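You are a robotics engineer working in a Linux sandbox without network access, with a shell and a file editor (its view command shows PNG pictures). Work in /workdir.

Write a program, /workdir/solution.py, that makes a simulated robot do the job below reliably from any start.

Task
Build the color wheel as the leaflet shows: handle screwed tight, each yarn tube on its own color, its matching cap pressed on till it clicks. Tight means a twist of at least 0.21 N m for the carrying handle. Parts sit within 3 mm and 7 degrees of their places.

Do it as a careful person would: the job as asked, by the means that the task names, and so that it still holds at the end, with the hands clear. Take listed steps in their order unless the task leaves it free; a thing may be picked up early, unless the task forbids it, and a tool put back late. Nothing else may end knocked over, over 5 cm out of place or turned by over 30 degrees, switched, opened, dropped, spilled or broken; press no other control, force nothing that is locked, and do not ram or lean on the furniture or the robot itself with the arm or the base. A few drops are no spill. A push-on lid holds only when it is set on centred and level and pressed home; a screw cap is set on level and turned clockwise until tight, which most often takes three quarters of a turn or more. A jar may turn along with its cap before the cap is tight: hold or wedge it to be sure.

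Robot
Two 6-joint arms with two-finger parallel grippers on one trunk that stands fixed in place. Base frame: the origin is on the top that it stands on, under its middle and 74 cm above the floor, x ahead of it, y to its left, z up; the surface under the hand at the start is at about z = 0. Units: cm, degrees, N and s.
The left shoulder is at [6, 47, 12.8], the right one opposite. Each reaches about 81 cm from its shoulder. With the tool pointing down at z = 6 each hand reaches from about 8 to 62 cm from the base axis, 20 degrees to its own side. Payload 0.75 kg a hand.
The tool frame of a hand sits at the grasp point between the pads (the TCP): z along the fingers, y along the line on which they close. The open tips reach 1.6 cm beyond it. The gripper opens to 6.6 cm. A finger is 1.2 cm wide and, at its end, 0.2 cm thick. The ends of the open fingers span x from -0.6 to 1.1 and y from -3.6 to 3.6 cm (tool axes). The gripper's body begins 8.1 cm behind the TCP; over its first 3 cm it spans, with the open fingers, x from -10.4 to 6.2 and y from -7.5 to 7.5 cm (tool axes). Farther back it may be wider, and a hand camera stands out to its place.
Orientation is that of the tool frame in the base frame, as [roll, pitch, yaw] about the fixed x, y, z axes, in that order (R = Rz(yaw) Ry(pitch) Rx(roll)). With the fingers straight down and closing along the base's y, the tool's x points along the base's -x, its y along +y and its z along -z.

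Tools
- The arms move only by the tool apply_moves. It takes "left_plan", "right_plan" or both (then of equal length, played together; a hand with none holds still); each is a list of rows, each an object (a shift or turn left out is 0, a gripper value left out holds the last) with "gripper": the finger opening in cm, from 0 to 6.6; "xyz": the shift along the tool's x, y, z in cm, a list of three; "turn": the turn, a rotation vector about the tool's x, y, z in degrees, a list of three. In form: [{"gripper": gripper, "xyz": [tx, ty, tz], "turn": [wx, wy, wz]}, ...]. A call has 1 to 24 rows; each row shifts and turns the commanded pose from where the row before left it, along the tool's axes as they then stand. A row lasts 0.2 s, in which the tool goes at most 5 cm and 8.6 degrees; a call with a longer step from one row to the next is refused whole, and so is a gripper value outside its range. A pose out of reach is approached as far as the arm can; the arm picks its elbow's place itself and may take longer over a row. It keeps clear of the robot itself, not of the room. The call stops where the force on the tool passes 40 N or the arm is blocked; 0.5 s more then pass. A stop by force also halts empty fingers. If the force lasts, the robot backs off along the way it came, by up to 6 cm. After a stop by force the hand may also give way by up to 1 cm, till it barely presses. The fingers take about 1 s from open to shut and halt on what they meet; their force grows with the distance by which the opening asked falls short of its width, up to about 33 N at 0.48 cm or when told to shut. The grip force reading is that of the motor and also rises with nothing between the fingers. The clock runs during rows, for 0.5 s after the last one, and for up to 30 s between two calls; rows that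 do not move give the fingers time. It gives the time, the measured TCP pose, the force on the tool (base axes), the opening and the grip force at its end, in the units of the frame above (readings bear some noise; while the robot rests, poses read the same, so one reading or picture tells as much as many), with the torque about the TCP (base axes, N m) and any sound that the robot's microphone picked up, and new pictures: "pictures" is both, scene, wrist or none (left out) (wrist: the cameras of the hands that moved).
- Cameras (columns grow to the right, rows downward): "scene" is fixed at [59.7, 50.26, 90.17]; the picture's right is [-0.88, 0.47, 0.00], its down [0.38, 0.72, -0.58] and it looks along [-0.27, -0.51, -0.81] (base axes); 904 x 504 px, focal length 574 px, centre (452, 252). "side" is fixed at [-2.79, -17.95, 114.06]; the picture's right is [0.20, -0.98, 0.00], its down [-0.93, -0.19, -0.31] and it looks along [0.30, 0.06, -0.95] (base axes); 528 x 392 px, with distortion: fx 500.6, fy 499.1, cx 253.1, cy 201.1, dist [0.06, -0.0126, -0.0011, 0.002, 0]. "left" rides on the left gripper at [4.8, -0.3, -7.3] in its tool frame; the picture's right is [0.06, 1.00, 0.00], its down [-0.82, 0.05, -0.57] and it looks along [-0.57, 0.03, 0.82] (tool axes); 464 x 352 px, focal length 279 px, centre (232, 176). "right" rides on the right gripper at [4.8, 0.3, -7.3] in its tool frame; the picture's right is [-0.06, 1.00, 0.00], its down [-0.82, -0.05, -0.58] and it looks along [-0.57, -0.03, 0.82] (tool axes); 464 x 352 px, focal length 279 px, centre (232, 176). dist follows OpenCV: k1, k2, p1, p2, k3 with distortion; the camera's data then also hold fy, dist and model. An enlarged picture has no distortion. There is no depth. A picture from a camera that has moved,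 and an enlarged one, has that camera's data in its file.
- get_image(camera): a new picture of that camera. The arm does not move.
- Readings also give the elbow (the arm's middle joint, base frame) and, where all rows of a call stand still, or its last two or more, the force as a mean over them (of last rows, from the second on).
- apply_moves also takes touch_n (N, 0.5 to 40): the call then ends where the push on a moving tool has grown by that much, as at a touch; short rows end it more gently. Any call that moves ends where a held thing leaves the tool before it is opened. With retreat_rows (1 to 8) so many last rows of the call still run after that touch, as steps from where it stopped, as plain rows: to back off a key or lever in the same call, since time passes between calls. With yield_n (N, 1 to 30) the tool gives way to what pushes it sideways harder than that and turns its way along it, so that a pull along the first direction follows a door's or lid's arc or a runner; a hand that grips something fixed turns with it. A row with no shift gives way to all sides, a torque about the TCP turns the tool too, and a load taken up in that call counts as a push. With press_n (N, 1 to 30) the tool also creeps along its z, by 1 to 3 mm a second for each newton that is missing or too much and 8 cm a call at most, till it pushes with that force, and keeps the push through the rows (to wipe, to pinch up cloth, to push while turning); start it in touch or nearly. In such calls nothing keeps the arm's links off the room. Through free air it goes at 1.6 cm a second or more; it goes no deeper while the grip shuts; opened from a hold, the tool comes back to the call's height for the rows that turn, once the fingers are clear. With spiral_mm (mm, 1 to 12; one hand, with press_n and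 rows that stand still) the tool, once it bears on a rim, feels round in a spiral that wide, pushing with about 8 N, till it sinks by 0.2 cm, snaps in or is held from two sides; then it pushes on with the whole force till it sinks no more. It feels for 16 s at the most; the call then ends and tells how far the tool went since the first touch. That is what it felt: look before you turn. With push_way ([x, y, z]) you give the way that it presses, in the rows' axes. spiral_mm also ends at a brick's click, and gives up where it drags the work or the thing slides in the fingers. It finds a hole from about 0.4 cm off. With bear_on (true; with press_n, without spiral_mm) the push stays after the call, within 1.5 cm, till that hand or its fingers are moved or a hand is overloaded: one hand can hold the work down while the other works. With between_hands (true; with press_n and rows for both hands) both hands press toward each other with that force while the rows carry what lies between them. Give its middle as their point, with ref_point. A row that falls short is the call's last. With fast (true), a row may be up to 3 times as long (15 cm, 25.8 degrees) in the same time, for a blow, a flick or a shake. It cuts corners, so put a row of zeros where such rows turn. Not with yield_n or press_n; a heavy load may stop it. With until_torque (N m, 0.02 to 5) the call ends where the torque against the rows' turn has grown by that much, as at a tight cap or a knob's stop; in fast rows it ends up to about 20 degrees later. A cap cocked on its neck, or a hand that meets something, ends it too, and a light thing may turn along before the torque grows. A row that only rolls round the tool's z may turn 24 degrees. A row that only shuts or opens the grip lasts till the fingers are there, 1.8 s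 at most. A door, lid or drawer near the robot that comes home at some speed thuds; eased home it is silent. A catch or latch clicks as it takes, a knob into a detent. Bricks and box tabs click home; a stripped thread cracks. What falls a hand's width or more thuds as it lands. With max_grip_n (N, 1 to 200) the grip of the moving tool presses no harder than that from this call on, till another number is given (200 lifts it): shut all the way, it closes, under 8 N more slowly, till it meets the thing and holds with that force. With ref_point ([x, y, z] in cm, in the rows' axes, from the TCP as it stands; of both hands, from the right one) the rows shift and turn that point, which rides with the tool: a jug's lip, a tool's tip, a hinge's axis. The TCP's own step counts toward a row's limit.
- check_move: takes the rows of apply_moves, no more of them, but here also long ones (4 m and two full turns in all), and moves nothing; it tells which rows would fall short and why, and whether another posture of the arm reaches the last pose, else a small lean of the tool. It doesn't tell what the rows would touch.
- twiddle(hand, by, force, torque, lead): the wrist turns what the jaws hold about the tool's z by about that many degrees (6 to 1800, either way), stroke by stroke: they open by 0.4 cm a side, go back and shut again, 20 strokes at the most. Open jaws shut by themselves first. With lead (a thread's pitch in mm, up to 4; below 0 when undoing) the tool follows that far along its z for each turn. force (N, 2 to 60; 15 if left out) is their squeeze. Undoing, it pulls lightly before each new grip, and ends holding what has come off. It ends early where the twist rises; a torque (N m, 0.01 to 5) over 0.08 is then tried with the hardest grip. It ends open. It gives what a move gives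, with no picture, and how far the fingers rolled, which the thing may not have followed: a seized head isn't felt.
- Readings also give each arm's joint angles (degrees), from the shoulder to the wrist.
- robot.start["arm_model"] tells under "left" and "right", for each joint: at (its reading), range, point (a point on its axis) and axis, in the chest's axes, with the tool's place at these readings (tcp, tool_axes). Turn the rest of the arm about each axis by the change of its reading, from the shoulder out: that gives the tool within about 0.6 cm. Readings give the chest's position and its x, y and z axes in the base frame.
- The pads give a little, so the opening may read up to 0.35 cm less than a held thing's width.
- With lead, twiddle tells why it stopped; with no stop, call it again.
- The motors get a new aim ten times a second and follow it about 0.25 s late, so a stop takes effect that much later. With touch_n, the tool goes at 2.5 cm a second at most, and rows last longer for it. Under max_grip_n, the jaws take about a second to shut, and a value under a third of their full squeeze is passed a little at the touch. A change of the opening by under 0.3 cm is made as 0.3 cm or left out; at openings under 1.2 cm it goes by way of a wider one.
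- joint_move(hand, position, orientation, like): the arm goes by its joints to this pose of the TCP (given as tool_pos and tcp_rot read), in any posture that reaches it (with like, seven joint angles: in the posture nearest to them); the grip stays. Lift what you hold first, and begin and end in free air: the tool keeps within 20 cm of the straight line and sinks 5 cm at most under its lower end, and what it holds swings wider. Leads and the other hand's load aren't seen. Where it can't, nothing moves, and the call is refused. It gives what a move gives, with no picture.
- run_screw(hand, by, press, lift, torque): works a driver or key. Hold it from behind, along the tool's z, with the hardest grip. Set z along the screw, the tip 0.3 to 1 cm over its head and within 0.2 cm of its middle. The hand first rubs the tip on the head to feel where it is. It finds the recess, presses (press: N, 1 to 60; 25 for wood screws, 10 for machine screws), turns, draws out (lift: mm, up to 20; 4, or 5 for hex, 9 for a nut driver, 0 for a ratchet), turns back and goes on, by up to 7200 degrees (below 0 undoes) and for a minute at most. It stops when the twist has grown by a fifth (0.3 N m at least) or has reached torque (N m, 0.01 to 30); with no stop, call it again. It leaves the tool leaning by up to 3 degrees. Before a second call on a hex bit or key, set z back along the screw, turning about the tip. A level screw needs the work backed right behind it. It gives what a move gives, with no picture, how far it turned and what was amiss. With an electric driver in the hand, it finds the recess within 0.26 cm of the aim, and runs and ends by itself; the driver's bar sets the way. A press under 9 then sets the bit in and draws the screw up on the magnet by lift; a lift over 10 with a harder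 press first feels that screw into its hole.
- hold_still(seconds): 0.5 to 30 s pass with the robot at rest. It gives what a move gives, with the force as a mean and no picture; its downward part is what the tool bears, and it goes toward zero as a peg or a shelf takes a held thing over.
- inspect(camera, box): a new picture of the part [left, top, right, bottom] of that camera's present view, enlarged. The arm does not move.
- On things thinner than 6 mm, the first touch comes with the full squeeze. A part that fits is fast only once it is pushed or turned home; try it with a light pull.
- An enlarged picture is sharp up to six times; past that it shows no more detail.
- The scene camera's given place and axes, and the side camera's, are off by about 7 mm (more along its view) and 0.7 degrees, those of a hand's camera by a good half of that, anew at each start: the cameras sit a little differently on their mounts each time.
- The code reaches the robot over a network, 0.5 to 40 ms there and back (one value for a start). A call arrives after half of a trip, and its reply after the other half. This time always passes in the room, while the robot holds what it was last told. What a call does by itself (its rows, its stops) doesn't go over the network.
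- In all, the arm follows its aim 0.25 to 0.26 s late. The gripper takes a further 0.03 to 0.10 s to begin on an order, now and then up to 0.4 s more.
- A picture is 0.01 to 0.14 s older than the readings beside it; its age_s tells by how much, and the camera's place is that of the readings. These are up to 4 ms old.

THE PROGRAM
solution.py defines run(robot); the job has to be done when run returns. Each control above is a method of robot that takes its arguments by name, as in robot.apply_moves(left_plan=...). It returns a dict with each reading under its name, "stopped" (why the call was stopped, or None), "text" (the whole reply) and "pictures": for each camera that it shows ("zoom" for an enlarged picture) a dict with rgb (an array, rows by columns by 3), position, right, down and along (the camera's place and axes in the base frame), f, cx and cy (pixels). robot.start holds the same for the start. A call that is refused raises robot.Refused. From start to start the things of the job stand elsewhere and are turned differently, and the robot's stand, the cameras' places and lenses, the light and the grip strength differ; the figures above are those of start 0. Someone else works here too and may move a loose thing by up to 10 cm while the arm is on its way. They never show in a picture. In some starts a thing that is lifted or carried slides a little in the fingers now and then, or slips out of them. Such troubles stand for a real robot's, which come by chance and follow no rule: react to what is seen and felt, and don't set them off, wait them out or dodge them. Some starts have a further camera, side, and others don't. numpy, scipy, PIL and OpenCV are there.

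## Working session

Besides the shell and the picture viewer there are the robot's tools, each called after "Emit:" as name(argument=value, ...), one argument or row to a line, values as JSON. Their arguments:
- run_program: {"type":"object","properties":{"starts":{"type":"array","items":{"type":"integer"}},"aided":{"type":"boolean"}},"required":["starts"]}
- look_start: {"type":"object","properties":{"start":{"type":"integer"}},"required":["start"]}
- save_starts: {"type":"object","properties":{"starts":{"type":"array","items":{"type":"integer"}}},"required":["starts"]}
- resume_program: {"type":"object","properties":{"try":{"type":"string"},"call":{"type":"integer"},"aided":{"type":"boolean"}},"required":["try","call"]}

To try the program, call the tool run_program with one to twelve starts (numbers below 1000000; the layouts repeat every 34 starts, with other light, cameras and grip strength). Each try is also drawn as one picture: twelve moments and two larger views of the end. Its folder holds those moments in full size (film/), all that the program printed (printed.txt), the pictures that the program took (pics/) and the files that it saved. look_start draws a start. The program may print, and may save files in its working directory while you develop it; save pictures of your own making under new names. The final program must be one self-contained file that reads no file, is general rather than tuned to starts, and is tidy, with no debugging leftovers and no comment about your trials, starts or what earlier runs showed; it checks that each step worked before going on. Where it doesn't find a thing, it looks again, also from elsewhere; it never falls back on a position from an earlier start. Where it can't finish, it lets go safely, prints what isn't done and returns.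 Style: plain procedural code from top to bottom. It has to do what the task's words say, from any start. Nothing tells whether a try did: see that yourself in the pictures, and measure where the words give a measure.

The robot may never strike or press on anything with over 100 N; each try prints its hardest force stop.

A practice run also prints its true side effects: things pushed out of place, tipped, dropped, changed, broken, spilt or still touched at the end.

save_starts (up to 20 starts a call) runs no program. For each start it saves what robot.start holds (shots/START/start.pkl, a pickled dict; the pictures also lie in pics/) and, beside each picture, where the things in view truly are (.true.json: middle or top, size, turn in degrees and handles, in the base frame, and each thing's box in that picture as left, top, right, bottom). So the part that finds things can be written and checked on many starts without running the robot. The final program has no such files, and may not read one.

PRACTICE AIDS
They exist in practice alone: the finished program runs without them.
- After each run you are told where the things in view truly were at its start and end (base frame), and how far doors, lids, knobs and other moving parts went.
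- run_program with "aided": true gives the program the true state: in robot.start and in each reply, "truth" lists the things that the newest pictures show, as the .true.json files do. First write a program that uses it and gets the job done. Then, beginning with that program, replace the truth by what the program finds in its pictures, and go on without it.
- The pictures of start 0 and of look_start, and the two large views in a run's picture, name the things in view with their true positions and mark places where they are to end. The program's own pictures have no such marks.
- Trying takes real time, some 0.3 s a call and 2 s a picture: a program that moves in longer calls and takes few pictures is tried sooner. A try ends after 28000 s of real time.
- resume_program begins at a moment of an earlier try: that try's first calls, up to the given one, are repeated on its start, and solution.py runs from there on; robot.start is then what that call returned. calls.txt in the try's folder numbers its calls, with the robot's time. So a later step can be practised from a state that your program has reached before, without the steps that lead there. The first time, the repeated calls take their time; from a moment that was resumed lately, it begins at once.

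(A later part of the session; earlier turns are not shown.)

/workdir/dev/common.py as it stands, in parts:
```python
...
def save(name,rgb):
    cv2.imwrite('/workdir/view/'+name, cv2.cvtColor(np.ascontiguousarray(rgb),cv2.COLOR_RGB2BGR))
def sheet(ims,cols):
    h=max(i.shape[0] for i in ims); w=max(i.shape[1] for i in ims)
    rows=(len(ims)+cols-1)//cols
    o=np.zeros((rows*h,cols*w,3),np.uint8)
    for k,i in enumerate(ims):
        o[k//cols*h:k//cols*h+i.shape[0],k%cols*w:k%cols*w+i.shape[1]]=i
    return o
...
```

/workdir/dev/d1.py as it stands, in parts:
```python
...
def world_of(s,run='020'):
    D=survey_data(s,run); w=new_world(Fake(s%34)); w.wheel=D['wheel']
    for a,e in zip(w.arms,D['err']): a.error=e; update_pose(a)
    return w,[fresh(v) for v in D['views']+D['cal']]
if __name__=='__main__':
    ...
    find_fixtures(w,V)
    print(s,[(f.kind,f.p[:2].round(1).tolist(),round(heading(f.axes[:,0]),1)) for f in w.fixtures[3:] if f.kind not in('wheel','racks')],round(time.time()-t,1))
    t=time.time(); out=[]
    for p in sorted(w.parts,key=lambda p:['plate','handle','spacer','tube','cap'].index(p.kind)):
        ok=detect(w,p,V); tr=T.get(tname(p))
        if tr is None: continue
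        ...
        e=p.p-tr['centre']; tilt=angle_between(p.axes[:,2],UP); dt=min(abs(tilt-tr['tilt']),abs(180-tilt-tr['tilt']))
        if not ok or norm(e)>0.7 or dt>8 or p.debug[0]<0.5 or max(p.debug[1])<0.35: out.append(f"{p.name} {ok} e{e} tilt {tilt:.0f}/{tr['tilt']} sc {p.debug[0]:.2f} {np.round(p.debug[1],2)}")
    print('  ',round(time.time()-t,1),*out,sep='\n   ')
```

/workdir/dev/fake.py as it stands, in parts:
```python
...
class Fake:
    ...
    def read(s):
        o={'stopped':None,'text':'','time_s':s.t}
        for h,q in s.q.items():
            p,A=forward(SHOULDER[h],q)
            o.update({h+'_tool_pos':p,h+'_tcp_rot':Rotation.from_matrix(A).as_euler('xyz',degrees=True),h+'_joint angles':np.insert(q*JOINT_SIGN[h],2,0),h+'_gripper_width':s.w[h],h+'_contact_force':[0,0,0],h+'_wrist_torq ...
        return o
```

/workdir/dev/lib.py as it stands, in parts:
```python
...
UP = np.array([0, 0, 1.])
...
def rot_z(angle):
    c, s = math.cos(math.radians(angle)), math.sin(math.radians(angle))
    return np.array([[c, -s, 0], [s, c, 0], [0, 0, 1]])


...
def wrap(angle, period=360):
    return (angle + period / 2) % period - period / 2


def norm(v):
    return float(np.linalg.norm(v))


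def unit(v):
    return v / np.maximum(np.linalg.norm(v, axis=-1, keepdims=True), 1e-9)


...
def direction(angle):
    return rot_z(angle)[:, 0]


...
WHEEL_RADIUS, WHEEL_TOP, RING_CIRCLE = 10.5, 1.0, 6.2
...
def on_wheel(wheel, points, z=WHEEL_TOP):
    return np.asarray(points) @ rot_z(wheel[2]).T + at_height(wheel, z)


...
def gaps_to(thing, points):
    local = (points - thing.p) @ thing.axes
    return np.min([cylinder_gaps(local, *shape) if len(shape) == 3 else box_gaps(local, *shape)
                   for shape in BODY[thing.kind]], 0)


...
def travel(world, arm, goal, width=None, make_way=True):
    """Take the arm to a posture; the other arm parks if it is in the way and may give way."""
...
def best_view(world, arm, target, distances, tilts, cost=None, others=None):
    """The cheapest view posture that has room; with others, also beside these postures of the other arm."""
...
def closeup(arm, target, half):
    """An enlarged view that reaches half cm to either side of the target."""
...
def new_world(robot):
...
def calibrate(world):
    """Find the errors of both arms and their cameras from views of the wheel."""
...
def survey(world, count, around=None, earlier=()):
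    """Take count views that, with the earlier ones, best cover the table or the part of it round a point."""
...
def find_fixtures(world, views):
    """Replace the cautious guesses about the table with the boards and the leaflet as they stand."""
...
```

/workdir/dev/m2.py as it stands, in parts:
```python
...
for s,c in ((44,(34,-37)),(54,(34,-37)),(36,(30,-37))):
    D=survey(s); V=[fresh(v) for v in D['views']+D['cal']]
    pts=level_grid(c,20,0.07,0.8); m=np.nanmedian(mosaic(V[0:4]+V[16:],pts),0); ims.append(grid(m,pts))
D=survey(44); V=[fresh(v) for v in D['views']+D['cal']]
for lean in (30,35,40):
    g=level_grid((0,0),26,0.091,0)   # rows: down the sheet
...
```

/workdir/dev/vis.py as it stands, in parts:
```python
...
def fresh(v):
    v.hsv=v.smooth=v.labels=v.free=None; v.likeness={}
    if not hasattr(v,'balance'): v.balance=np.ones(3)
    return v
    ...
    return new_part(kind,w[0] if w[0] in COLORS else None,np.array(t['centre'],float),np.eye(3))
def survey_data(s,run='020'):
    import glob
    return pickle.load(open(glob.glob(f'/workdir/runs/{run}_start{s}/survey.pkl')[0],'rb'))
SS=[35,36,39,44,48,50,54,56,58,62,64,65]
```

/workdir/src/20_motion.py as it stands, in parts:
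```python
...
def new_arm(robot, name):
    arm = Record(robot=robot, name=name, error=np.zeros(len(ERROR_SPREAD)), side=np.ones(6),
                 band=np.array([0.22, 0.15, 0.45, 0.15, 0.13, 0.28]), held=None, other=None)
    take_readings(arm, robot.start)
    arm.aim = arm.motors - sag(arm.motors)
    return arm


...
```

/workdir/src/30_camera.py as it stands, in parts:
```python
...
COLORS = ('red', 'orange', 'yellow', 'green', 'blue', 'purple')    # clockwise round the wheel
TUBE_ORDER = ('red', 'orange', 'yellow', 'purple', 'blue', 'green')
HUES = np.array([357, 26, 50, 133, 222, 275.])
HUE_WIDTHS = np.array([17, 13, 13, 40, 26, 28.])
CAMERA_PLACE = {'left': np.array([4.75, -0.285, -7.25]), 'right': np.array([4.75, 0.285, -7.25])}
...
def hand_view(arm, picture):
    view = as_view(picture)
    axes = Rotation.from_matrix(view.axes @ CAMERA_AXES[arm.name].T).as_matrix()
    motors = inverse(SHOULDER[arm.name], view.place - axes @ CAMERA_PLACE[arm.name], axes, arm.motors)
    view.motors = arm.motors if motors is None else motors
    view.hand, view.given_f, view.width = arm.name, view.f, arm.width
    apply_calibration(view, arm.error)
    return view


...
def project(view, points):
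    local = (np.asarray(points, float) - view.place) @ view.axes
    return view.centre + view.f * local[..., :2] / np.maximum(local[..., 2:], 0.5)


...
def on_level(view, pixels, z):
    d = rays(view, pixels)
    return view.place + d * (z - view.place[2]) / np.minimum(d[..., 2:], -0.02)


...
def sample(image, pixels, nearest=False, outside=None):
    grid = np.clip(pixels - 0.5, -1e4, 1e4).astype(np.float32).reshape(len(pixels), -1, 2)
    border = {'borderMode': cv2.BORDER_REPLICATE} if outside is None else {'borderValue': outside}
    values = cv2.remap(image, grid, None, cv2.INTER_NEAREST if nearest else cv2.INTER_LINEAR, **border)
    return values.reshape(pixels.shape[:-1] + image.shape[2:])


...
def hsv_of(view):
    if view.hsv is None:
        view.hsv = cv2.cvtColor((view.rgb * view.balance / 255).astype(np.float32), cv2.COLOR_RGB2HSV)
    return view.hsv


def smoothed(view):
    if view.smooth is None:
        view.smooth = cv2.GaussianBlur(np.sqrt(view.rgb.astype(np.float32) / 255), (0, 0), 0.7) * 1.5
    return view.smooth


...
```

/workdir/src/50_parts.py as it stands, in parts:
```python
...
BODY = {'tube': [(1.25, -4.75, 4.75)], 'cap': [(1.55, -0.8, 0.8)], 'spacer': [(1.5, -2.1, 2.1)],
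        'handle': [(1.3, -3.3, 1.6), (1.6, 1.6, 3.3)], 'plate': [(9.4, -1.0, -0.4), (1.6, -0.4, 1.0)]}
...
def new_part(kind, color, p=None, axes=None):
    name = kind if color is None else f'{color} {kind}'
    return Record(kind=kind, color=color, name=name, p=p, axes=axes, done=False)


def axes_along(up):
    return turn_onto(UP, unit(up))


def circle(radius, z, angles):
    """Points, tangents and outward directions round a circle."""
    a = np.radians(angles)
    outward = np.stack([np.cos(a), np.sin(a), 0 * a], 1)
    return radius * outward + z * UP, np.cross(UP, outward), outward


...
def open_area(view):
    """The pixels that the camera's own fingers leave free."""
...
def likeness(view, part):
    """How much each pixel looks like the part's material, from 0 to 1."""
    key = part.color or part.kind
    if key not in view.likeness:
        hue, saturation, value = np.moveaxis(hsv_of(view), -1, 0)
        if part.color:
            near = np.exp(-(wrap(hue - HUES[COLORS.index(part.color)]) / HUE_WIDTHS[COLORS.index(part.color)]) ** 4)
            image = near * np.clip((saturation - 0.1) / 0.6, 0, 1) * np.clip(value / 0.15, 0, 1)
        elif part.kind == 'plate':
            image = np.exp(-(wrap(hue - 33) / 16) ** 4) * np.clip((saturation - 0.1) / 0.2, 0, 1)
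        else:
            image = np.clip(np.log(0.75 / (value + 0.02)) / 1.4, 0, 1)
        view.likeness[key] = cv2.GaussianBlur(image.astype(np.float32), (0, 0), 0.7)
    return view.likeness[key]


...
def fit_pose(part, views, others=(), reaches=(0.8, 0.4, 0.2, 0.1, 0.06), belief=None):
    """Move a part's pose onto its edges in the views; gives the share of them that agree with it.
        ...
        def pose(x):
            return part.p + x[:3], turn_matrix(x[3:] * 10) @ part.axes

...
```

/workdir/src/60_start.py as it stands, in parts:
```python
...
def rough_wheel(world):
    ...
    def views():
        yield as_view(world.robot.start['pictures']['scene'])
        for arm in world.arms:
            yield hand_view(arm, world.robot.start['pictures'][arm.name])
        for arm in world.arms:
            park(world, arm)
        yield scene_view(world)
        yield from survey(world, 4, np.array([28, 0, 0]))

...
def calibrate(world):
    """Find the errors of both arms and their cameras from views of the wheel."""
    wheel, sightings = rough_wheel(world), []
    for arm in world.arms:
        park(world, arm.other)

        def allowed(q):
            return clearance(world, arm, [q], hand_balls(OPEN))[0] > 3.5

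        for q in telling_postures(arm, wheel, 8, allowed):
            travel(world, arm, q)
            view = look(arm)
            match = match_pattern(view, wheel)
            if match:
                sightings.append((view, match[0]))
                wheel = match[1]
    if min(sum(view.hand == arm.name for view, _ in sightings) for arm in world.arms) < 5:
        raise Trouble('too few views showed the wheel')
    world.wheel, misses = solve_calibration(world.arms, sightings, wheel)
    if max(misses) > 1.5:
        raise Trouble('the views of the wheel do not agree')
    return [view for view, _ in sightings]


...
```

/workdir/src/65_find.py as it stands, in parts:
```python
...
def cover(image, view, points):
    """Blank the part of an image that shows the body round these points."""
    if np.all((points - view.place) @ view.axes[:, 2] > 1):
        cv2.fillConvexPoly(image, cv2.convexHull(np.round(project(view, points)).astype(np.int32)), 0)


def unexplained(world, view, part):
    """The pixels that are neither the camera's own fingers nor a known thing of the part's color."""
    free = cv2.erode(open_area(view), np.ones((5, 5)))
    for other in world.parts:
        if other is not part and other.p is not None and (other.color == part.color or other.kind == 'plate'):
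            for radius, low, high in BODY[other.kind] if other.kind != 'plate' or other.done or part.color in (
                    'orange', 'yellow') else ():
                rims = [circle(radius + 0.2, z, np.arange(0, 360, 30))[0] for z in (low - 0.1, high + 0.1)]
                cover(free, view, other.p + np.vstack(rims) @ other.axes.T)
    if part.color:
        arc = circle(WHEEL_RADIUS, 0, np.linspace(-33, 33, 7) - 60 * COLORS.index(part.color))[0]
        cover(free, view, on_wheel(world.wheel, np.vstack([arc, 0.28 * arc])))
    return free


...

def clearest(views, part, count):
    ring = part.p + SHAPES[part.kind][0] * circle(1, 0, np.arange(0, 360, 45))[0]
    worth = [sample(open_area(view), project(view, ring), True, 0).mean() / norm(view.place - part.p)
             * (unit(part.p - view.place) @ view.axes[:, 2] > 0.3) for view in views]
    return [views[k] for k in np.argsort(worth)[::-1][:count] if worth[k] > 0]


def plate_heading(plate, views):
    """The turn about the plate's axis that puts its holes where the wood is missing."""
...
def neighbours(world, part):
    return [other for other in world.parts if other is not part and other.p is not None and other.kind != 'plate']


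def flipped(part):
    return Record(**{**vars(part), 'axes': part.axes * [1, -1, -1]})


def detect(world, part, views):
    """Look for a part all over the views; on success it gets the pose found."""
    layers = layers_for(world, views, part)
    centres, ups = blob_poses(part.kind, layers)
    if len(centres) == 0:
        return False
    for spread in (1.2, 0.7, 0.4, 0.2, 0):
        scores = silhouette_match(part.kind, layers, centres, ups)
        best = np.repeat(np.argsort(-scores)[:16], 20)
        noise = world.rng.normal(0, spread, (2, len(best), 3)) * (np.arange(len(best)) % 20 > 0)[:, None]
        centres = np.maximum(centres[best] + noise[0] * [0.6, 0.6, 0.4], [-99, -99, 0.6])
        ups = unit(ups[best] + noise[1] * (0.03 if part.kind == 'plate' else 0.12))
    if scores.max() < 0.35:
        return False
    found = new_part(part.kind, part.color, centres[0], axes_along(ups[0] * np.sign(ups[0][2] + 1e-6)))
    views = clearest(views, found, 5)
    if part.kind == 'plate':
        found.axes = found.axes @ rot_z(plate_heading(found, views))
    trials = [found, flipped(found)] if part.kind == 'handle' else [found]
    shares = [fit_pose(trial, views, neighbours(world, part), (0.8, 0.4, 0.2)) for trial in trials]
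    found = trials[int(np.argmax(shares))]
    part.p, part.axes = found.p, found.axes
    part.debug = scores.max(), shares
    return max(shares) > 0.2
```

```bash
cd /workdir; python - <<'E'
s=open('src/30_camera.py').read()
s=s.replace("HUES = np.array([357, 26, 50, 133, 222, 275.])\nHUE_WIDTHS = np.array([17, 13, 13, 40, 26, 28.])","HUES = np.array([357, 22, 48, 131, 224, 274.])\nHUE_WIDTHS = np.array([15, 12, 12, 40, 26, 28.])")
s=s.replace("    view.hand, view.given_f, view.width = arm.name, view.f, arm.width\n","    view.hand, view.given_f, view.width, view.balance = arm.name, view.f, arm.width, arm.balance\n")
s=s.replace('''def smoothed(view):''','''def white_balance(views):
    """Factors for red, green and blue that make the nearly grey pixels of these views grey."""
    pixels = np.concatenate([view.rgb[::4, ::4].reshape(-1, 3) for view in views]).astype(float)
    grey = pixels[(pixels.min(1) > 0.72 * pixels.max(1)) & (pixels.min(1) > 90) & (pixels.max(1) < 250)]
    return np.median(grey.mean(1, keepdims=True) / grey, 0) * [0.99, 1, 1.01]


def smoothed(view):''')
open('src/30_camera.py','w').write(s)
s=open('src/20_motion.py').read()
s=s.replace("0.28]), held=None, other=None)","0.28]), balance=np.ones(3), held=None, other=None)")
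open('src/20_motion.py','w').write(s)
s=open('src/60_start.py').read()
s=s.replace('''    return [view for view, _ in sightings]
''','''    for arm in world.arms:
        arm.balance[:] = white_balance([view for view, _ in sightings if view.hand == arm.name])
    for view, _ in sightings:
        view.hsv = None
    return [view for view, _ in sightings]
''')
open('src/60_start.py','w').write(s)
s=open('src/50_parts.py').read()
s=s.replace("np.exp(-(wrap(hue - 33) / 16) ** 4) * np.clip((saturation - 0.1) / 0.2, 0, 1)","np.exp(-(wrap(hue - 35) / 15) ** 4) * np.clip((saturation - 0.07) / 0.2, 0, 1)")
open('src/50_parts.py','w').write(s)
s=open('src/65_find.py').read()
a=s.index('def unexplained'); b=s.index('def clearest')
s=s[:a]+'''def body_points(part, grow=0.0):
    """For each of a part's cylinders, points round its two rims."""
    return [part.p + np.vstack([circle(radius + grow, z, np.arange(0, 360, 30))[0] for z in (low - grow, high + grow)])
            @ part.axes.T for radius, low, high in BODY[part.kind]]


def unexplained(world, view, part):
    """The pixels that show neither the camera's own fingers nor a known thing of the part's color."""
    free = cv2.erode(open_area(view), np.ones((5, 5)))
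    for other in neighbours(world, part):
        for points in body_points(other, 0.15) if other.color == part.color and part.kind != 'plate' else ():
            cover(free, view, points)
    for k, color in enumerate(COLORS):
        if color == part.color:
            arc = circle(WHEEL_RADIUS, 0, np.linspace(-33, 33, 7) - 60 * k)[0]
            cover(free, view, on_wheel(world.wheel, np.vstack([arc, 0.28 * arc])))
    return free


def material(view, part):
    """The pixels that plainly show the part's material."""
    saturation = hsv_of(view)[..., 1]
    if part.color in ('red', 'orange', 'yellow'):
        return (likeness(view, part) > 0.4) & (saturation > 0.43)
    if part.color:
        return likeness(view, part) > 0.22
    return (likeness(view, part) > 0.42) & (saturation < (0.52 if part.kind == 'plate' else 0.25))


def layers_for(world, views, part):
    return [(view, material(view, part).astype(np.float32), unexplained(world, view, part)) for view in views]


SHAPES = {'tube': (1.08, 4.15), 'cap': (1.55, 0.78), 'spacer': (1.5, 2.1), 'handle': (1.38, 3.3), 'plate': (8.7, 0.3)}
INSIDE = np.array([[a, b, 0, 0] for a in np.linspace(-0.9, 0.9, 10) for b in np.linspace(-0.8, 0.8, 5)])
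STENCIL = np.vstack([INSIDE, [[a, b, 0, b] for a in np.linspace(-0.9, 0.9, 6) for b in (-1, 1)],
                     [[a, b, a, 0] for a in (-1, 1) for b in (-0.7, 0, 0.7)]])


def silhouette_match(kind, layers, centres, ups):
    """How well cylinders in these poses fill the part's color and end where it ends, up to 1."""
    radius, half = SHAPES[kind]
    inner = len(INSIDE)
    gained, seen = np.zeros(len(centres)), np.zeros(len(centres))
    for view, image, free in layers:
        sight = unit(centres - view.place)
        across = unit(np.cross(ups, sight) + 1e-6)
        cos = np.minimum(np.abs((ups * sight).sum(1)), 1)[:, None]
        reach = half * np.sqrt(1 - cos ** 2) + radius * cos * np.sqrt(1 - STENCIL[:, 1] ** 2)
        length, width = STENCIL[:, 0] * reach + 0.7 * STENCIL[:, 2], STENCIL[:, 1] * radius + 0.7 * STENCIL[:, 3]
        points = centres[:, None] + length[..., None] * np.cross(sight, across)[:, None] + width[:, None] * across[:, None]
        pixels = project(view, points)
        weight = np.minimum(1, 35 / np.linalg.norm(centres - view.place, axis=1)) ** 2 * (sight @ view.axes[:, 2] > 0.3)
        valid = sample(free, pixels, True, 0) * weight[:, None]
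        values = sample(image, pixels) * valid
        gained += values[:, :inner].mean(1) - 1.3 * values[:, inner:].mean(1)
        seen += valid[:, :inner].mean(1)
    return gained / (seen + 0.4)


def sitting_badly(world, kind, centres, ups):
    """How far cylinders in these poses float above, or sink into, whatever is under them."""
    radius, half = SHAPES[kind]
    lowest = centres[:, 2] - half * np.abs(ups[:, 2]) - radius * np.sqrt(np.maximum(1 - ups[:, 2] ** 2, 0))
    inside = [-gaps_to(thing, centres) for thing in world.fixtures if thing.kind in ('leaflet', 'arm base', 'pole')]
    return np.clip(lowest - 1.3, 0, 1) + np.maximum(-0.3 - lowest, 0) + 3 * np.clip(np.max(inside, 0) + 0.6, 0, 2)


def blob_poses(kind, layers):
    """Resting poses that would put a part on some patch of its color."""
    radius, half = SHAPES[kind]
    rests = [(1.8, UP)] if kind == 'plate' else [(0.6 + half, UP)] + [(0.5 + radius, direction(a)) for a in range(0, 180, 20)]
    rests += [(4.2, unit(direction(a) + UP)) for a in range(0, 360, 30)] if kind == 'tube' else []
    centres, ups = [], []
    for view, image, free in layers:
        _, _, stats, middles = cv2.connectedComponentsWithStats((image * free).astype(np.uint8))
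        for area, middle in zip(stats[1:, cv2.CC_STAT_AREA], middles[1:] + 0.5):
            spot = on_level(view, middle, 2)
            size = area * (norm(spot - view.place) / view.f) ** 2 / (4 * radius * max(radius, half))
            if 0.15 < size < 3.5 and 2 < spot[0] < 68 and abs(spot[1]) < 68:
                centres += [on_level(view, middle, z) for z, _ in rests]
                ups += [up for _, up in rests]
    return np.array(centres), np.array(ups)


def best_silhouette(world, part, views):
    """The pose in which the part best explains the views, and its score."""
    layers = layers_for(world, views, part)
    centres, ups = blob_poses(part.kind, layers)
    if len(centres) == 0:
        return None, 0
    for spread in (1.2, 0.8, 0.5, 0.25, 0):
        scores = silhouette_match(part.kind, layers, centres, ups) - 0.2 * sitting_badly(world, part.kind, centres, ups)
        scores -= 0.1 * (ups[:, 2] < 0.9) * (part.kind == 'cap')
        order = np.argsort(-scores)
        _, distinct = np.unique(np.round(np.hstack([centres / 3, np.abs(ups[:, 2:])])[order]), axis=0, return_index=True)
        best = np.repeat(order[np.sort(distinct)[:12]], 24)
        noise = world.rng.normal(0, spread, (2, len(best), 3)) * (np.arange(len(best)) % 24 > 0)[:, None]
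        centres = centres[best] + noise[0] * ([1.5, 1.5, 0.1] if part.kind == 'plate' else [0.6, 0.6, 0.3])
        ups = unit(ups[best] + 0.12 * noise[1] * (ups[best, 2:] < 1))
    return new_part(part.kind, part.color, centres[0], axes_along(ups[0] * np.sign(ups[0][2] + 1e-6))), scores.max()


'''+s[b:]
a=s.index('def detect(')
s=s[:a]+'''def near_pose(part, shift, tilt):
    """The belief that a part is within about shift cm and tilt degrees of its present pose."""
    p0, up0 = part.p.copy(), part.axes[:, 2].copy()
    return lambda p, axes: np.concatenate([(p - p0) / shift, (axes[:, 2] - up0) / math.radians(tilt)])


def detect(world, parts, views):
    """Look for parts all over the views; those that are found get their poses, the surest first."""
    pending = list(parts)
    for part in pending:
        part.p = None
    guesses = {part.name: best_silhouette(world, part, views) for part in pending}
    while pending:
        part = pending.pop(int(np.argmax([guesses[other.name][1] for other in pending])))
        found, score = guesses[part.name]
        if score < 0.3:
            return
        clear = clearest(views, found, 5)
        if part.kind == 'plate':
            found.axes = found.axes @ rot_z(plate_heading(found, clear))
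        trials = [found, flipped(found)] if part.kind == 'handle' else [found]
        shares = [fit_pose(trial, clear, neighbours(world, part), (0.8, 0.4, 0.2), near_pose(trial, 1, 12)) for trial in trials]
        part.debug = score, shares
        if max(shares) > 0.2:
            part.p, part.axes = trials[np.argmax(shares)].p, trials[np.argmax(shares)].axes
            for other in pending:
                rival = guesses[other.name][0]
                if rival and other.color == part.color and gaps_to(part, rival.p) < 2.5:
                    guesses[other.name] = best_silhouette(world, other, views)
'''
open('src/65_find.py','w').write(s)
s=open('dev/d1.py').read()
s=s.replace("    return w,[fresh(v) for v in D['views']+D['cal']]","""    V=[fresh(v) for v in D['views']+D['cal']]
    for a in w.arms: a.balance=white_balance([v for v in D['cal'] if v.hand==a.name])
    for v in V: v.balance=w.arms[v.hand=='right'].balance
    return w,V""")
s=s.replace("""    for p in sorted(w.parts,key=lambda p:['plate','handle','spacer','tube','cap'].index(p.kind)):
        ok=detect(w,p,V); tr""","""    detect(w,w.parts,V); ok=True
    for p in w.parts:
        tr""").replace("norm(e)>0.7 or dt>8 or p.debug[0]<0.5 or max(p.debug[1])<0.35","norm(e)>0.9 or dt>12 or p.debug[0]<0.45 or max(p.debug[1])<0.4")
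s=s.replace("    print(s,[(f.kind","    if 0: print(s,[(f.kind").replace("print('  ',round","print(s,round")
open('dev/d1.py','w').write(s)
E
python dev/build.py; cd dev; python d1.py 020
```

```text
35
   5.6
   spacer True e[ 0.96 -0.06 -0.38] tilt 10/0 sc 0.72 [0.56]
   plate MISSING
36
   5.9
   orange tube True e[ 0.02 -0.5  -0.91] tilt 1/0 sc 0.68 [0.99]
   yellow cap True e[ 0.26 -0.    0.01] tilt 17/31 sc 0.90 [0.9]
   purple cap True e[0.08 0.06 0.19] tilt 61/0 sc 0.67 [0.8]
39
   5.7
44
   5.9
   red tube True e[ 0.04  0.81 -0.2 ] tilt 52/0 sc 0.55 [0.49]
   orange tube True e[ 0.17  2.28 -0.79] tilt 46/0 sc 0.57 [0.76]
   yellow tube True e[-0.08  0.65  0.02] tilt 10/0 sc 0.40 [0.49]
   purple tube True e[-6.98 -0.4  -0.61] tilt 32/0 sc 0.63 [0.73]
   blue tube True e[-0.54 -0.07  0.74] tilt 92/90 sc 0.71 [0.63]
   purple cap MISSING
   green cap True e[-0.35  0.16  0.13] tilt 11/29 sc 0.81 [0.72]
48
   5.7
50
   5.4
54
   5.5
   yellow cap True e[0.36 0.12 0.09] tilt 7/31 sc 0.71 [0.89]
   purple cap True e[0.25 0.01 0.04] tilt 103/0 sc 0.48 [0.92]
56
   5.4
   yellow tube True e[-0.59 -0.55  0.61] tilt 87/90 sc 0.77 [0.99]
58
   5.4
   plate True e[ 0.08  0.69 -0.24] tilt 6/5 sc 0.61 [0.24]
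   red tube True e[ 0.58 -0.39  0.82] tilt 4/0 sc 0.59 [0.97]
   orange tube True e[ 0.97 -0.15  0.26] tilt 90/90 sc 0.68 [0.92]
   yellow cap True e[ 0.5  -0.43  0.12] tilt 15/0 sc 0.82 [0.92]
62
   5.8
   orange tube True e[ 0.98  1.09 -2.15] tilt 45/0 sc 0.55 [1.]
   red cap True e[ 0.46  0.07 -0.01] tilt 12/0 sc 0.61 [0.68]
   yellow cap True e[0.76 0.32 0.54] tilt 57/0 sc 0.61 [0.85]
64
   5.4
   plate True e[0.94 0.25 0.34] tilt 4/5 sc 0.63 [0.55]
   purple tube True e[ 0.74  9.12 -1.09] tilt 43/0 sc 0.72 [0.64]
   green tube True e[0.94 0.19 0.5 ] tilt 90/90 sc 0.72 [0.87]
   purple cap MISSING
   blue cap True e[ 0.82  0.47 -0.1 ] tilt 14/20 sc 0.67 [0.83]
65
   5.1
   yellow cap True e[-0.43  0.04  0.8 ] tilt 14/24 sc 0.68 [0.88]
```

```bash
cd /workdir; cat > solution.py <<'E'
import sys; sys.path.insert(0,'/workdir/dev')
from lib import *
import pickle,time
def run(robot):
    w=new_world(robot); cv=calibrate(w)
    views=survey(w,10,earlier=cv)
    find_fixtures(w,views+cv); detect(w,w.parts,views+cv)
    C=[]
    for p in w.parts:
        if p.p is not None and p.kind in('tube','handle') and p.axes[2,2]<0.9:
            a=w.arms[int(p.p[1]<-3)]
            for dist,tilts in (((15,17),(5,20)),((18,22),(40,))):
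                q=best_view(w,a,p.p,dist,tilts)
                if q is not None:
                    travel(w,a,q); C.append((Record(**vars(p)),closeup(a,p.p,5.5)))
    for v in cv+views: v.hsv=v.smooth=v.labels=v.free=None; v.likeness={}
    pickle.dump(dict(cal=cv,views=views,wheel=w.wheel,err=[a.error for a in w.arms],close=C,parts=w.parts,fixtures=w.fixtures),open('survey.pkl','wb'))
E
```

```text
(no output)
```

Emit:
run_program(
  starts=[35,36,44,54,56,62,64,65],
)

```text
start 35: the program ran to its end; ended at 81 s after 62 calls; force stops 0; side effects: none; picture: runs/021_start35/film.png
truly, at the start (base frame, cm): color wheel base middle [34.6, 1.4, 4.3], turned -83.0 degrees; long spacer middle [45.3, -29.0, 2.9], turned -16.0 degrees; tube guide plate middle [23.0, -28.4, 2.1], turned 120.0 degrees; red yarn tube middle [26.4, 16.4, 5.6], turned -163.0 degrees; orange yarn tube middle [50.4, 20.6, 3.9], turned -18.0 degrees; yellow yarn tube middle [42.8, 42.5, 5.6], turned -98.0 degrees; green yarn tube middle [31.0, 28.7, 5.6], turned -99.0 degrees; blue yarn tube middle [27.4, 35.0, 5.6], turned -24.0 degrees; purple yarn tube middle [20.8, 35.2, 5.6], turned -109.0 degrees; carrying handle middle [39.6, -28.1, 2.3], turned 79.0 degrees; red tube cap middle [23.3, 22.5, 1.6], turned -90.0 degrees; orange tube cap middle [21.7, 27.5, 1.6], turned -52.0 degrees; yellow tube cap middle [42.0, 16.3, 1.6], turned 5.0 degrees; green tube cap middle [21.6, 44.8, 1.3], turned 62.0 degrees; blue tube cap middle [36.9, 18.4, 1.6], turned -78.0 degrees; purple tube cap middle [32.8, 37.6, 1.6], turned 142.0 degrees
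truly, at the end (base frame, cm): color wheel base middle [34.6, 1.4, 4.3], turned -83.0 degrees; long spacer middle [45.3, -29.0, 2.9], turned -16.0 degrees; tube guide plate middle [23.0, -28.4, 2.1], turned 120.0 degrees; red yarn tube middle [26.4, 16.4, 5.6], turned -163.0 degrees; orange yarn tube middle [50.4, 20.6, 3.9], turned -18.0 degrees; yellow yarn tube middle [42.8, 42.5, 5.6], turned -98.0 degrees; green yarn tube middle [31.0, 28.7, 5.6], turned -99.0 degrees; blue yarn tube middle [27.4, 35.0, 5.6], turned -24.0 degrees; purple yarn tube middle [20.8, 35.2, 5.6], turned -109.0 degrees; carrying handle middle [39.6, -28.1, 2.3], turned 79.0 degrees; red tube cap middle [23.3, 22.5, 1.6], turned -90.0 degrees; orange tube cap middle [21.7, 27.5, 1.6], turned -52.0 degrees; yellow tube cap middle [42.0, 16.3, 1.6], turned 5.0 degrees; green tube cap middle [21.6, 44.8, 1.3], turned 62.0 degrees; blue tube cap middle [36.9, 18.4, 1.6], turned -78.0 degrees; purple tube cap middle [32.8, 37.6, 1.6], turned 142.0 degrees

start 36: the program ran to its end; ended at 85 s after 66 calls; force stops 0; side effects: none; picture: runs/021_start36/film.png
truly, at the start (base frame, cm): color wheel base middle [29.3, -10.2, 4.3], turned 77.0 degrees; long spacer middle [23.4, -41.4, 2.9], turned -167.0 degrees; tube guide plate middle [38.7, -37.8, 2.4], turned 92.0 degrees; red yarn tube middle [35.2, 33.2, 5.6], turned -104.0 degrees; orange yarn tube middle [28.9, 33.9, 5.6], turned -110.0 degrees; yellow yarn tube middle [21.5, 19.8, 5.6], turned 131.0 degrees; green yarn tube middle [33.7, 1.4, 1.9], turned 173.0 degrees; blue yarn tube middle [52.9, 23.7, 1.3], turned -93.0 degrees; purple yarn tube middle [30.8, 12.1, 5.6], turned -102.0 degrees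; carrying handle middle [18.9, -34.5, 1.8], turned 128.0 degrees; red tube cap middle [45.1, 7.6, 1.6], turned 31.0 degrees; orange tube cap middle [23.5, 13.1, 1.6], turned -86.0 degrees; yellow tube cap middle [24.1, 5.6, 1.5], turned 24.0 degrees; green tube cap middle [18.9, 32.3, 1.3], turned -7.0 degrees; blue tube cap middle [28.2, 17.4, 1.6], turned 165.0 degrees; purple tube cap middle [32.1, 22.9, 1.6], turned -99.0 degrees
truly, at the end (base frame, cm): color wheel base middle [29.3, -10.2, 4.3], turned 77.0 degrees; long spacer middle [23.4, -41.4, 2.9], turned -167.0 degrees; tube guide plate middle [38.7, -37.8, 2.4], turned 92.0 degrees; red yarn tube middle [35.2, 33.2, 5.6], turned -104.0 degrees; orange yarn tube middle [28.9, 33.9, 5.6], turned -110.0 degrees; yellow yarn tube middle [21.5, 19.8, 5.6], turned 131.0 degrees; green yarn tube middle [33.7, 1.4, 1.9], turned 173.0 degrees; blue yarn tube middle [52.9, 23.7, 1.3], turned -93.0 degrees; purple yarn tube middle [30.8, 12.1, 5.6], turned -102.0 degrees; carrying handle middle [18.9, -34.5, 1.8], turned 128.0 degrees; red tube cap middle [45.1, 7.6, 1.6], turned 31.0 degrees; orange tube cap middle [23.5, 13.1, 1.6], turned -86.0 degrees; yellow tube cap middle [24.1, 5.6, 1.5], turned 24.0 degrees; green tube cap middle [18.9, 32.3, 1.3], turned -7.0 degrees; blue tube cap middle [28.2, 17.4, 1.6], turned 165.0 degrees; purple tube cap middle [32.1, 22.9, 1.6], turned -99.0 degrees

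start 44: the program ran to its end; ended at 85 s after 66 calls; force stops 0; side effects: none; picture: runs/021_start44/film.png
truly, at the start (base frame, cm): color wheel base middle [23.1, -4.3, 4.3], turned 95.0 degrees; long spacer middle [27.0, -44.8, 2.9], turned -9.0 degrees; tube guide plate middle [40.8, -41.7, 2.3], turned -1.0 degrees; red yarn tube middle [19.9, 29.5, 5.6], turned -177.0 degrees; orange yarn tube middle [24.2, 25.2, 5.6], turned -51.0 degrees; yellow yarn tube middle [30.4, 32.2, 5.6], turned -180.0 degrees; green yarn tube middle [50.3, 19.0, 4.3], turned -72.0 degrees; blue yarn tube middle [52.9, 36.6, 1.3], turned -87.0 degrees; purple yarn tube middle [30.3, 37.0, 5.6], turned 61.0 degrees; carrying handle middle [37.1, -23.9, 2.0], turned 54.0 degrees; red tube cap middle [26.7, 14.9, 1.6], turned -9.0 degrees; orange tube cap middle [29.0, 22.1, 1.6], turned 81.0 degrees; yellow tube cap middle [35.4, 12.9, 1.6], turned -29.0 degrees; green tube cap middle [19.3, 17.7, 1.4], turned 31.0 degrees; blue tube cap middle [42.5, 37.5, 1.6], turned 32.0 degrees; purple tube cap middle [23.0, 34.7, 1.6], turned 64.0 degrees
truly, at the end (base frame, cm): color wheel base middle [23.1, -4.3, 4.3], turned 95.0 degrees; long spacer middle [27.0, -44.8, 2.9], turned -9.0 degrees; tube guide plate middle [40.8, -41.7, 2.3], turned -1.0 degrees; red yarn tube middle [19.9, 29.5, 5.6], turned -177.0 degrees; orange yarn tube middle [24.2, 25.2, 5.6], turned -51.0 degrees; yellow yarn tube middle [30.4, 32.2, 5.6], turned -180.0 degrees; green yarn tube middle [50.3, 19.0, 4.3], turned -72.0 degrees; blue yarn tube middle [52.9, 36.6, 1.3], turned -87.0 degrees; purple yarn tube middle [30.3, 37.0, 5.6], turned 61.0 degrees; carrying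 handle middle [37.1, -23.9, 2.0], turned 54.0 degrees; red tube cap middle [26.7, 14.9, 1.6], turned -9.0 degrees; orange tube cap middle [29.0, 22.1, 1.6], turned 81.0 degrees; yellow tube cap middle [35.4, 12.9, 1.6], turned -29.0 degrees; green tube cap middle [19.3, 17.7, 1.4], turned 31.0 degrees; blue tube cap middle [42.5, 37.5, 1.6], turned 32.0 degrees; purple tube cap middle [23.0, 34.7, 1.6], turned 64.0 degrees

start 54: the program ran to its end; ended at 92 s after 74 calls; force stops 0; side effects: none; picture: runs/021_start54/film.png
truly, at the start (base frame, cm): color wheel base middle [28.4, -11.8, 4.3], turned 90.0 degrees; long spacer middle [45.0, -39.1, 2.9], turned -66.0 degrees; tube guide plate middle [33.9, -43.9, 2.6], turned -87.0 degrees; red yarn tube middle [22.4, 14.9, 5.6], turned -42.0 degrees; orange yarn tube middle [28.9, 18.3, 5.6], turned -146.0 degrees; yellow yarn tube middle [24.3, 40.5, 1.2], turned -179.0 degrees; green yarn tube middle [51.6, 18.5, 1.2], turned -74.0 degrees; blue yarn tube middle [12.5, 10.0, 1.2], turned -91.0 degrees; purple yarn tube middle [45.2, 1.2, 1.2], turned -3.0 degrees; carrying handle middle [20.3, -37.6, 2.2], turned -90.0 degrees; red tube cap middle [31.0, 5.1, 1.3], turned -47.0 degrees; orange tube cap middle [42.3, 33.3, 1.6], turned -98.0 degrees; yellow tube cap middle [31.4, 34.5, 1.4], turned 14.0 degrees; green tube cap middle [28.5, 11.4, 1.6], turned 35.0 degrees; blue tube cap middle [18.9, 34.8, 1.2], turned -164.0 degrees; purple tube cap middle [25.1, 29.6, 1.6], turned 75.0 degrees
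truly, at the end (base frame, cm): color wheel base middle [28.4, -11.8, 4.3], turned 90.0 degrees; long spacer middle [45.0, -39.1, 2.9], turned -66.0 degrees; tube guide plate middle [33.9, -43.9, 2.6], turned -87.0 degrees; red yarn tube middle [22.4, 14.9, 5.6], turned -42.0 degrees; orange yarn tube middle [28.9, 18.3, 5.6], turned -146.0 degrees; yellow yarn tube middle [24.3, 40.5, 1.2], turned -179.0 degrees; green yarn tube middle [51.6, 18.5, 1.2], turned -74.0 degrees; blue yarn tube middle [12.5, 10.0, 1.2], turned -91.0 degrees; purple yarn tube middle [45.2, 1.2, 1.2], turned -3.0 degrees; carrying handle middle [20.3, -37.6, 2.2], turned -90.0 degrees; red tube cap middle [31.0, 5.1, 1.3], turned -47.0 degrees; orange tube cap middle [42.3, 33.3, 1.6], turned -98.0 degrees; yellow tube cap middle [31.4, 34.5, 1.4], turned 14.0 degrees; green tube cap middle [28.5, 11.4, 1.6], turned 35.0 degrees; blue tube cap middle [18.9, 34.8, 1.2], turned -164.0 degrees; purple tube cap middle [25.1, 29.6, 1.6], turned 75.0 degrees

start 56: the program ran to its end; ended at 91 s after 74 calls; force stops 0; side effects: none; picture: runs/021_start56/film.png
truly, at the start (base frame, cm): color wheel base middle [27.7, -13.5, 4.3], turned -2.0 degrees; long spacer middle [21.5, -29.8, 2.9], turned 171.0 degrees; tube guide plate middle [36.1, -49.4, 2.6], turned -80.0 degrees; red yarn tube middle [21.0, 0.4, 1.3], turned -3.0 degrees; orange yarn tube middle [30.6, 23.4, 5.6], turned 90.0 degrees; yellow yarn tube middle [49.0, 40.2, 1.2], turned 161.0 degrees; green yarn tube middle [51.7, 33.6, 1.3], turned 96.0 degrees; blue yarn tube middle [33.2, -0.5, 1.7], turned -174.0 degrees; purple yarn tube middle [40.1, 6.9, 5.6], turned 48.0 degrees; carrying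 handle middle [31.2, -33.4, 2.3], turned 83.0 degrees; red tube cap middle [20.1, 9.3, 1.6], turned -14.0 degrees; orange tube cap middle [39.8, 31.4, 1.6], turned -150.0 degrees; yellow tube cap middle [32.0, 32.9, 1.6], turned 140.0 degrees; green tube cap middle [32.2, 10.5, 1.6], turned -28.0 degrees; blue tube cap middle [20.1, 30.8, 1.6], turned 53.0 degrees; purple tube cap middle [21.2, 24.9, 1.6], turned -70.0 degrees
truly, at the end (base frame, cm): color wheel base middle [27.7, -13.5, 4.3], turned -2.0 degrees; long spacer middle [21.5, -29.8, 2.9], turned 171.0 degrees; tube guide plate middle [36.1, -49.4, 2.6], turned -80.0 degrees; red yarn tube middle [21.0, 0.4, 1.3], turned -3.0 degrees; orange yarn tube middle [30.6, 23.4, 5.6], turned 90.0 degrees; yellow yarn tube middle [49.0, 40.2, 1.2], turned 161.0 degrees; green yarn tube middle [51.7, 33.6, 1.3], turned 96.0 degrees; blue yarn tube middle [33.2, -0.5, 1.7], turned -174.0 degrees; purple yarn tube middle [40.1, 6.9, 5.6], turned 48.0 degrees; carrying handle middle [31.2, -33.4, 2.3], turned 83.0 degrees; red tube cap middle [20.1, 9.3, 1.6], turned -14.0 degrees; orange tube cap middle [39.8, 31.4, 1.6], turned -150.0 degrees; yellow tube cap middle [32.0, 32.9, 1.6], turned 140.0 degrees; green tube cap middle [32.2, 10.5, 1.6], turned -28.0 degrees; blue tube cap middle [20.1, 30.8, 1.6], turned 53.0 degrees; purple tube cap middle [21.2, 24.9, 1.6], turned -70.0 degrees

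start 62: the program ran to its end; ended at 84 s after 66 calls; force stops 0; side effects: none; picture: runs/021_start62/film.png
truly, at the start (base frame, cm): color wheel base middle [31.4, -9.8, 4.3], turned -93.0 degrees; long spacer middle [31.9, -23.9, 1.5], turned -175.0 degrees; tube guide plate middle [37.5, -47.4, 2.6], turned 11.0 degrees; red yarn tube middle [50.0, 7.6, 4.3], turned -86.0 degrees; orange yarn tube middle [22.0, 26.0, 5.6], turned -28.0 degrees; yellow yarn tube middle [24.3, 15.3, 5.6], turned 100.0 degrees; green yarn tube middle [28.8, 16.9, 5.6], turned -12.0 degrees; blue yarn tube middle [38.5, 31.9, 5.6], turned 130.0 degrees; purple yarn tube middle [52.9, 19.8, 1.2], turned -90.0 degrees; carrying handle middle [22.1, -28.9, 2.2], turned -6.0 degrees; red tube cap middle [43.9, 32.9, 1.6], turned -13.0 degrees; orange tube cap middle [28.2, 22.5, 1.6], turned 90.0 degrees; yellow tube cap middle [29.3, 32.9, 1.6], turned 140.0 degrees; green tube cap middle [20.8, 7.2, 1.6], turned -48.0 degrees; blue tube cap middle [39.0, 6.7, 1.6], turned 155.0 degrees; purple tube cap middle [18.8, 19.3, 1.3], turned 132.0 degrees
truly, at the end (base frame, cm): color wheel base middle [31.4, -9.8, 4.3], turned -93.0 degrees; long spacer middle [31.9, -23.9, 1.5], turned -175.0 degrees; tube guide plate middle [37.5, -47.4, 2.6], turned 11.0 degrees; red yarn tube middle [50.0, 7.6, 4.3], turned -86.0 degrees; orange yarn tube middle [22.0, 26.0, 5.6], turned -28.0 degrees; yellow yarn tube middle [24.3, 15.3, 5.6], turned 100.0 degrees; green yarn tube middle [28.8, 16.9, 5.6], turned -12.0 degrees; blue yarn tube middle [38.5, 31.9, 5.6], turned 130.0 degrees; purple yarn tube middle [52.9, 19.8, 1.2], turned -90.0 degrees; carrying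 handle middle [22.1, -28.9, 2.2], turned -6.0 degrees; red tube cap middle [43.9, 32.9, 1.6], turned -13.0 degrees; orange tube cap middle [28.2, 22.5, 1.6], turned 90.0 degrees; yellow tube cap middle [29.3, 32.9, 1.6], turned 140.0 degrees; green tube cap middle [20.8, 7.2, 1.6], turned -48.0 degrees; blue tube cap middle [39.0, 6.7, 1.6], turned 155.0 degrees; purple tube cap middle [18.8, 19.3, 1.3], turned 132.0 degrees

start 64: the program ran to its end; ended at 90 s after 71 calls; force stops 0; side effects: none; picture: runs/021_start64/film.png
truly, at the start (base frame, cm): color wheel base middle [32.0, -14.6, 4.3], turned -5.0 degrees; long spacer middle [20.9, -33.2, 2.9], turned 44.0 degrees; tube guide plate middle [27.7, -48.5, 2.4], turned -1.0 degrees; red yarn tube middle [40.9, 28.1, 5.6], turned 23.0 degrees; orange yarn tube middle [52.5, 19.2, 1.2], turned 91.0 degrees; yellow yarn tube middle [24.2, -4.0, 1.3], turned 156.0 degrees; green yarn tube middle [13.0, 24.5, 1.2], turned 90.0 degrees; blue yarn tube middle [32.8, 16.2, 5.6], turned 85.0 degrees; purple yarn tube middle [33.1, 20.9, 5.6], turned -14.0 degrees; carrying handle middle [49.3, -37.7, 1.5], turned 23.0 degrees; red tube cap middle [23.3, 7.5, 1.6], turned -90.0 degrees; orange tube cap middle [26.4, 28.2, 1.6], turned -90.0 degrees; yellow tube cap middle [42.7, 2.5, 1.6], turned -73.0 degrees; green tube cap middle [21.7, 15.0, 1.6], turned 105.0 degrees; blue tube cap middle [47.8, 25.0, 1.3], turned -168.0 degrees; purple tube cap middle [34.1, 27.3, 1.6], turned -55.0 degrees
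truly, at the end (base frame, cm): color wheel base middle [32.0, -14.6, 4.3], turned -5.0 degrees; long spacer middle [20.9, -33.2, 2.9], turned 44.0 degrees; tube guide plate middle [27.7, -48.5, 2.4], turned -1.0 degrees; red yarn tube middle [40.9, 28.1, 5.6], turned 23.0 degrees; orange yarn tube middle [52.5, 19.2, 1.2], turned 91.0 degrees; yellow yarn tube middle [24.2, -4.0, 1.3], turned 156.0 degrees; green yarn tube middle [13.0, 24.5, 1.2], turned 90.0 degrees; blue yarn tube middle [32.8, 16.2, 5.6], turned 85.0 degrees; purple yarn tube middle [33.1, 20.9, 5.6], turned -14.0 degrees; carrying handle middle [49.3, -37.7, 1.5], turned 23.0 degrees; red tube cap middle [23.3, 7.5, 1.6], turned -90.0 degrees; orange tube cap middle [26.4, 28.2, 1.6], turned -90.0 degrees; yellow tube cap middle [42.7, 2.5, 1.6], turned -73.0 degrees; green tube cap middle [21.7, 15.0, 1.6], turned 105.0 degrees; blue tube cap middle [47.8, 25.0, 1.3], turned -168.0 degrees; purple tube cap middle [34.1, 27.3, 1.6], turned -55.0 degrees

start 65: the program ran to its end; ended at 90 s after 74 calls; force stops 0; side effects: none; picture: runs/021_start65/film.png
truly, at the start (base frame, cm): color wheel base middle [19.5, -7.1, 4.3], turned -166.0 degrees; long spacer middle [27.2, -39.4, 2.9], turned 115.0 degrees; tube guide plate middle [39.5, -44.7, 2.5], turned -94.0 degrees; red yarn tube middle [31.0, 44.2, 1.2], turned -180.0 degrees; orange yarn tube middle [29.6, 13.2, 5.6], turned -140.0 degrees; yellow yarn tube middle [31.2, 20.4, 5.6], turned 175.0 degrees; green yarn tube middle [32.3, 5.8, 1.3], turned 6.0 degrees; blue yarn tube middle [15.0, 30.3, 1.3], turned 90.0 degrees; purple yarn tube middle [53.6, 37.2, 1.3], turned 88.0 degrees; carrying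 handle middle [45.3, -27.3, 2.3], turned -88.0 degrees; red tube cap middle [22.1, 37.3, 1.6], turned -66.0 degrees; orange tube cap middle [33.0, 33.7, 1.6], turned 129.0 degrees; yellow tube cap middle [38.0, 39.7, 1.3], turned -36.0 degrees; green tube cap middle [23.6, 22.6, 1.6], turned -37.0 degrees; blue tube cap middle [43.0, 12.3, 1.6], turned 29.0 degrees; purple tube cap middle [27.2, 30.6, 1.6], turned 77.0 degrees
truly, at the end (base frame, cm): color wheel base middle [19.5, -7.1, 4.3], turned -166.0 degrees; long spacer middle [27.2, -39.4, 2.9], turned 115.0 degrees; tube guide plate middle [39.5, -44.7, 2.5], turned -94.0 degrees; red yarn tube middle [31.0, 44.2, 1.2], turned -180.0 degrees; orange yarn tube middle [29.6, 13.2, 5.6], turned -140.0 degrees; yellow yarn tube middle [31.2, 20.4, 5.6], turned 175.0 degrees; green yarn tube middle [32.3, 5.8, 1.3], turned 6.0 degrees; blue yarn tube middle [15.0, 30.3, 1.3], turned 90.0 degrees; purple yarn tube middle [53.6, 37.2, 1.3], turned 88.0 degrees; carrying handle middle [45.3, -27.3, 2.3], turned -88.0 degrees; red tube cap middle [22.1, 37.3, 1.6], turned -66.0 degrees; orange tube cap middle [33.0, 33.7, 1.6], turned 129.0 degrees; yellow tube cap middle [38.0, 39.7, 1.3], turned -36.0 degrees; green tube cap middle [23.6, 22.6, 1.6], turned -37.0 degrees; blue tube cap middle [43.0, 12.3, 1.6], turned 29.0 degrees; purple tube cap middle [27.2, 30.6, 1.6], turned 77.0 degrees
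```

```bash
cd /workdir/dev; sed -i 's/^SS=.*/SS=[35,36,44,54,56,62,64,65]/' vis.py; sed -i "s/run='020'/run='021'/" vis.py d1.py; python d1.py 021; python - <<'E'
from vis import *
ims=[v.rgb for s in SS for p,v in survey_data(s)['close'][::2] if p.kind=='tube']
print(len(ims)); cm.save('s1.png',cm.sheet(ims[:16],4))
E
```

```text
35
   5.8
   spacer True e[0.97 0.28 0.15] tilt 0/0 sc 0.69 [0.75]
   plate True e[0.85 0.49 0.08] tilt 5/5 sc 0.67 [0.77]
   handle True e[ 0.92  0.54 -0.55] tilt 79/87 sc 0.77 [0.53 0.57]
   red cap True e[0.06 0.23 0.16] tilt 113/0 sc 0.74 [0.71]
36
   6.4
   plate MISSING
   yellow cap True e[ 0.24 -0.   -0.02] tilt 18/31 sc 0.89 [0.87]
   purple cap True e[ 0.1  -0.01  0.11] tilt 36/0 sc 0.73 [0.93]
   green cap True e[-0.05  0.06 -0.24] tilt 9/21 sc 0.83 [0.95]
44
   6.1
   green tube True e[-0.24  0.37  0.85] tilt 39/42 sc 0.73 [0.78]
54
   6.2
   yellow cap True e[0.22 0.15 0.07] tilt 11/31 sc 0.85 [0.83]
56
   5.9
62
   6.0
64
   6.1
   plate True e[0.72 0.07 0.58] tilt 6/5 sc 0.59 [0.83]
   purple tube True e[ 0.85 -0.19  0.37] tilt 6/0 sc 0.53 [0.74]
   green tube True e[0.7  0.1  0.57] tilt 90/90 sc 0.71 [0.92]
65
   6.0
   spacer True e[0.33 0.07 0.16] tilt 2/0 sc 0.43 [0.89]
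22
```

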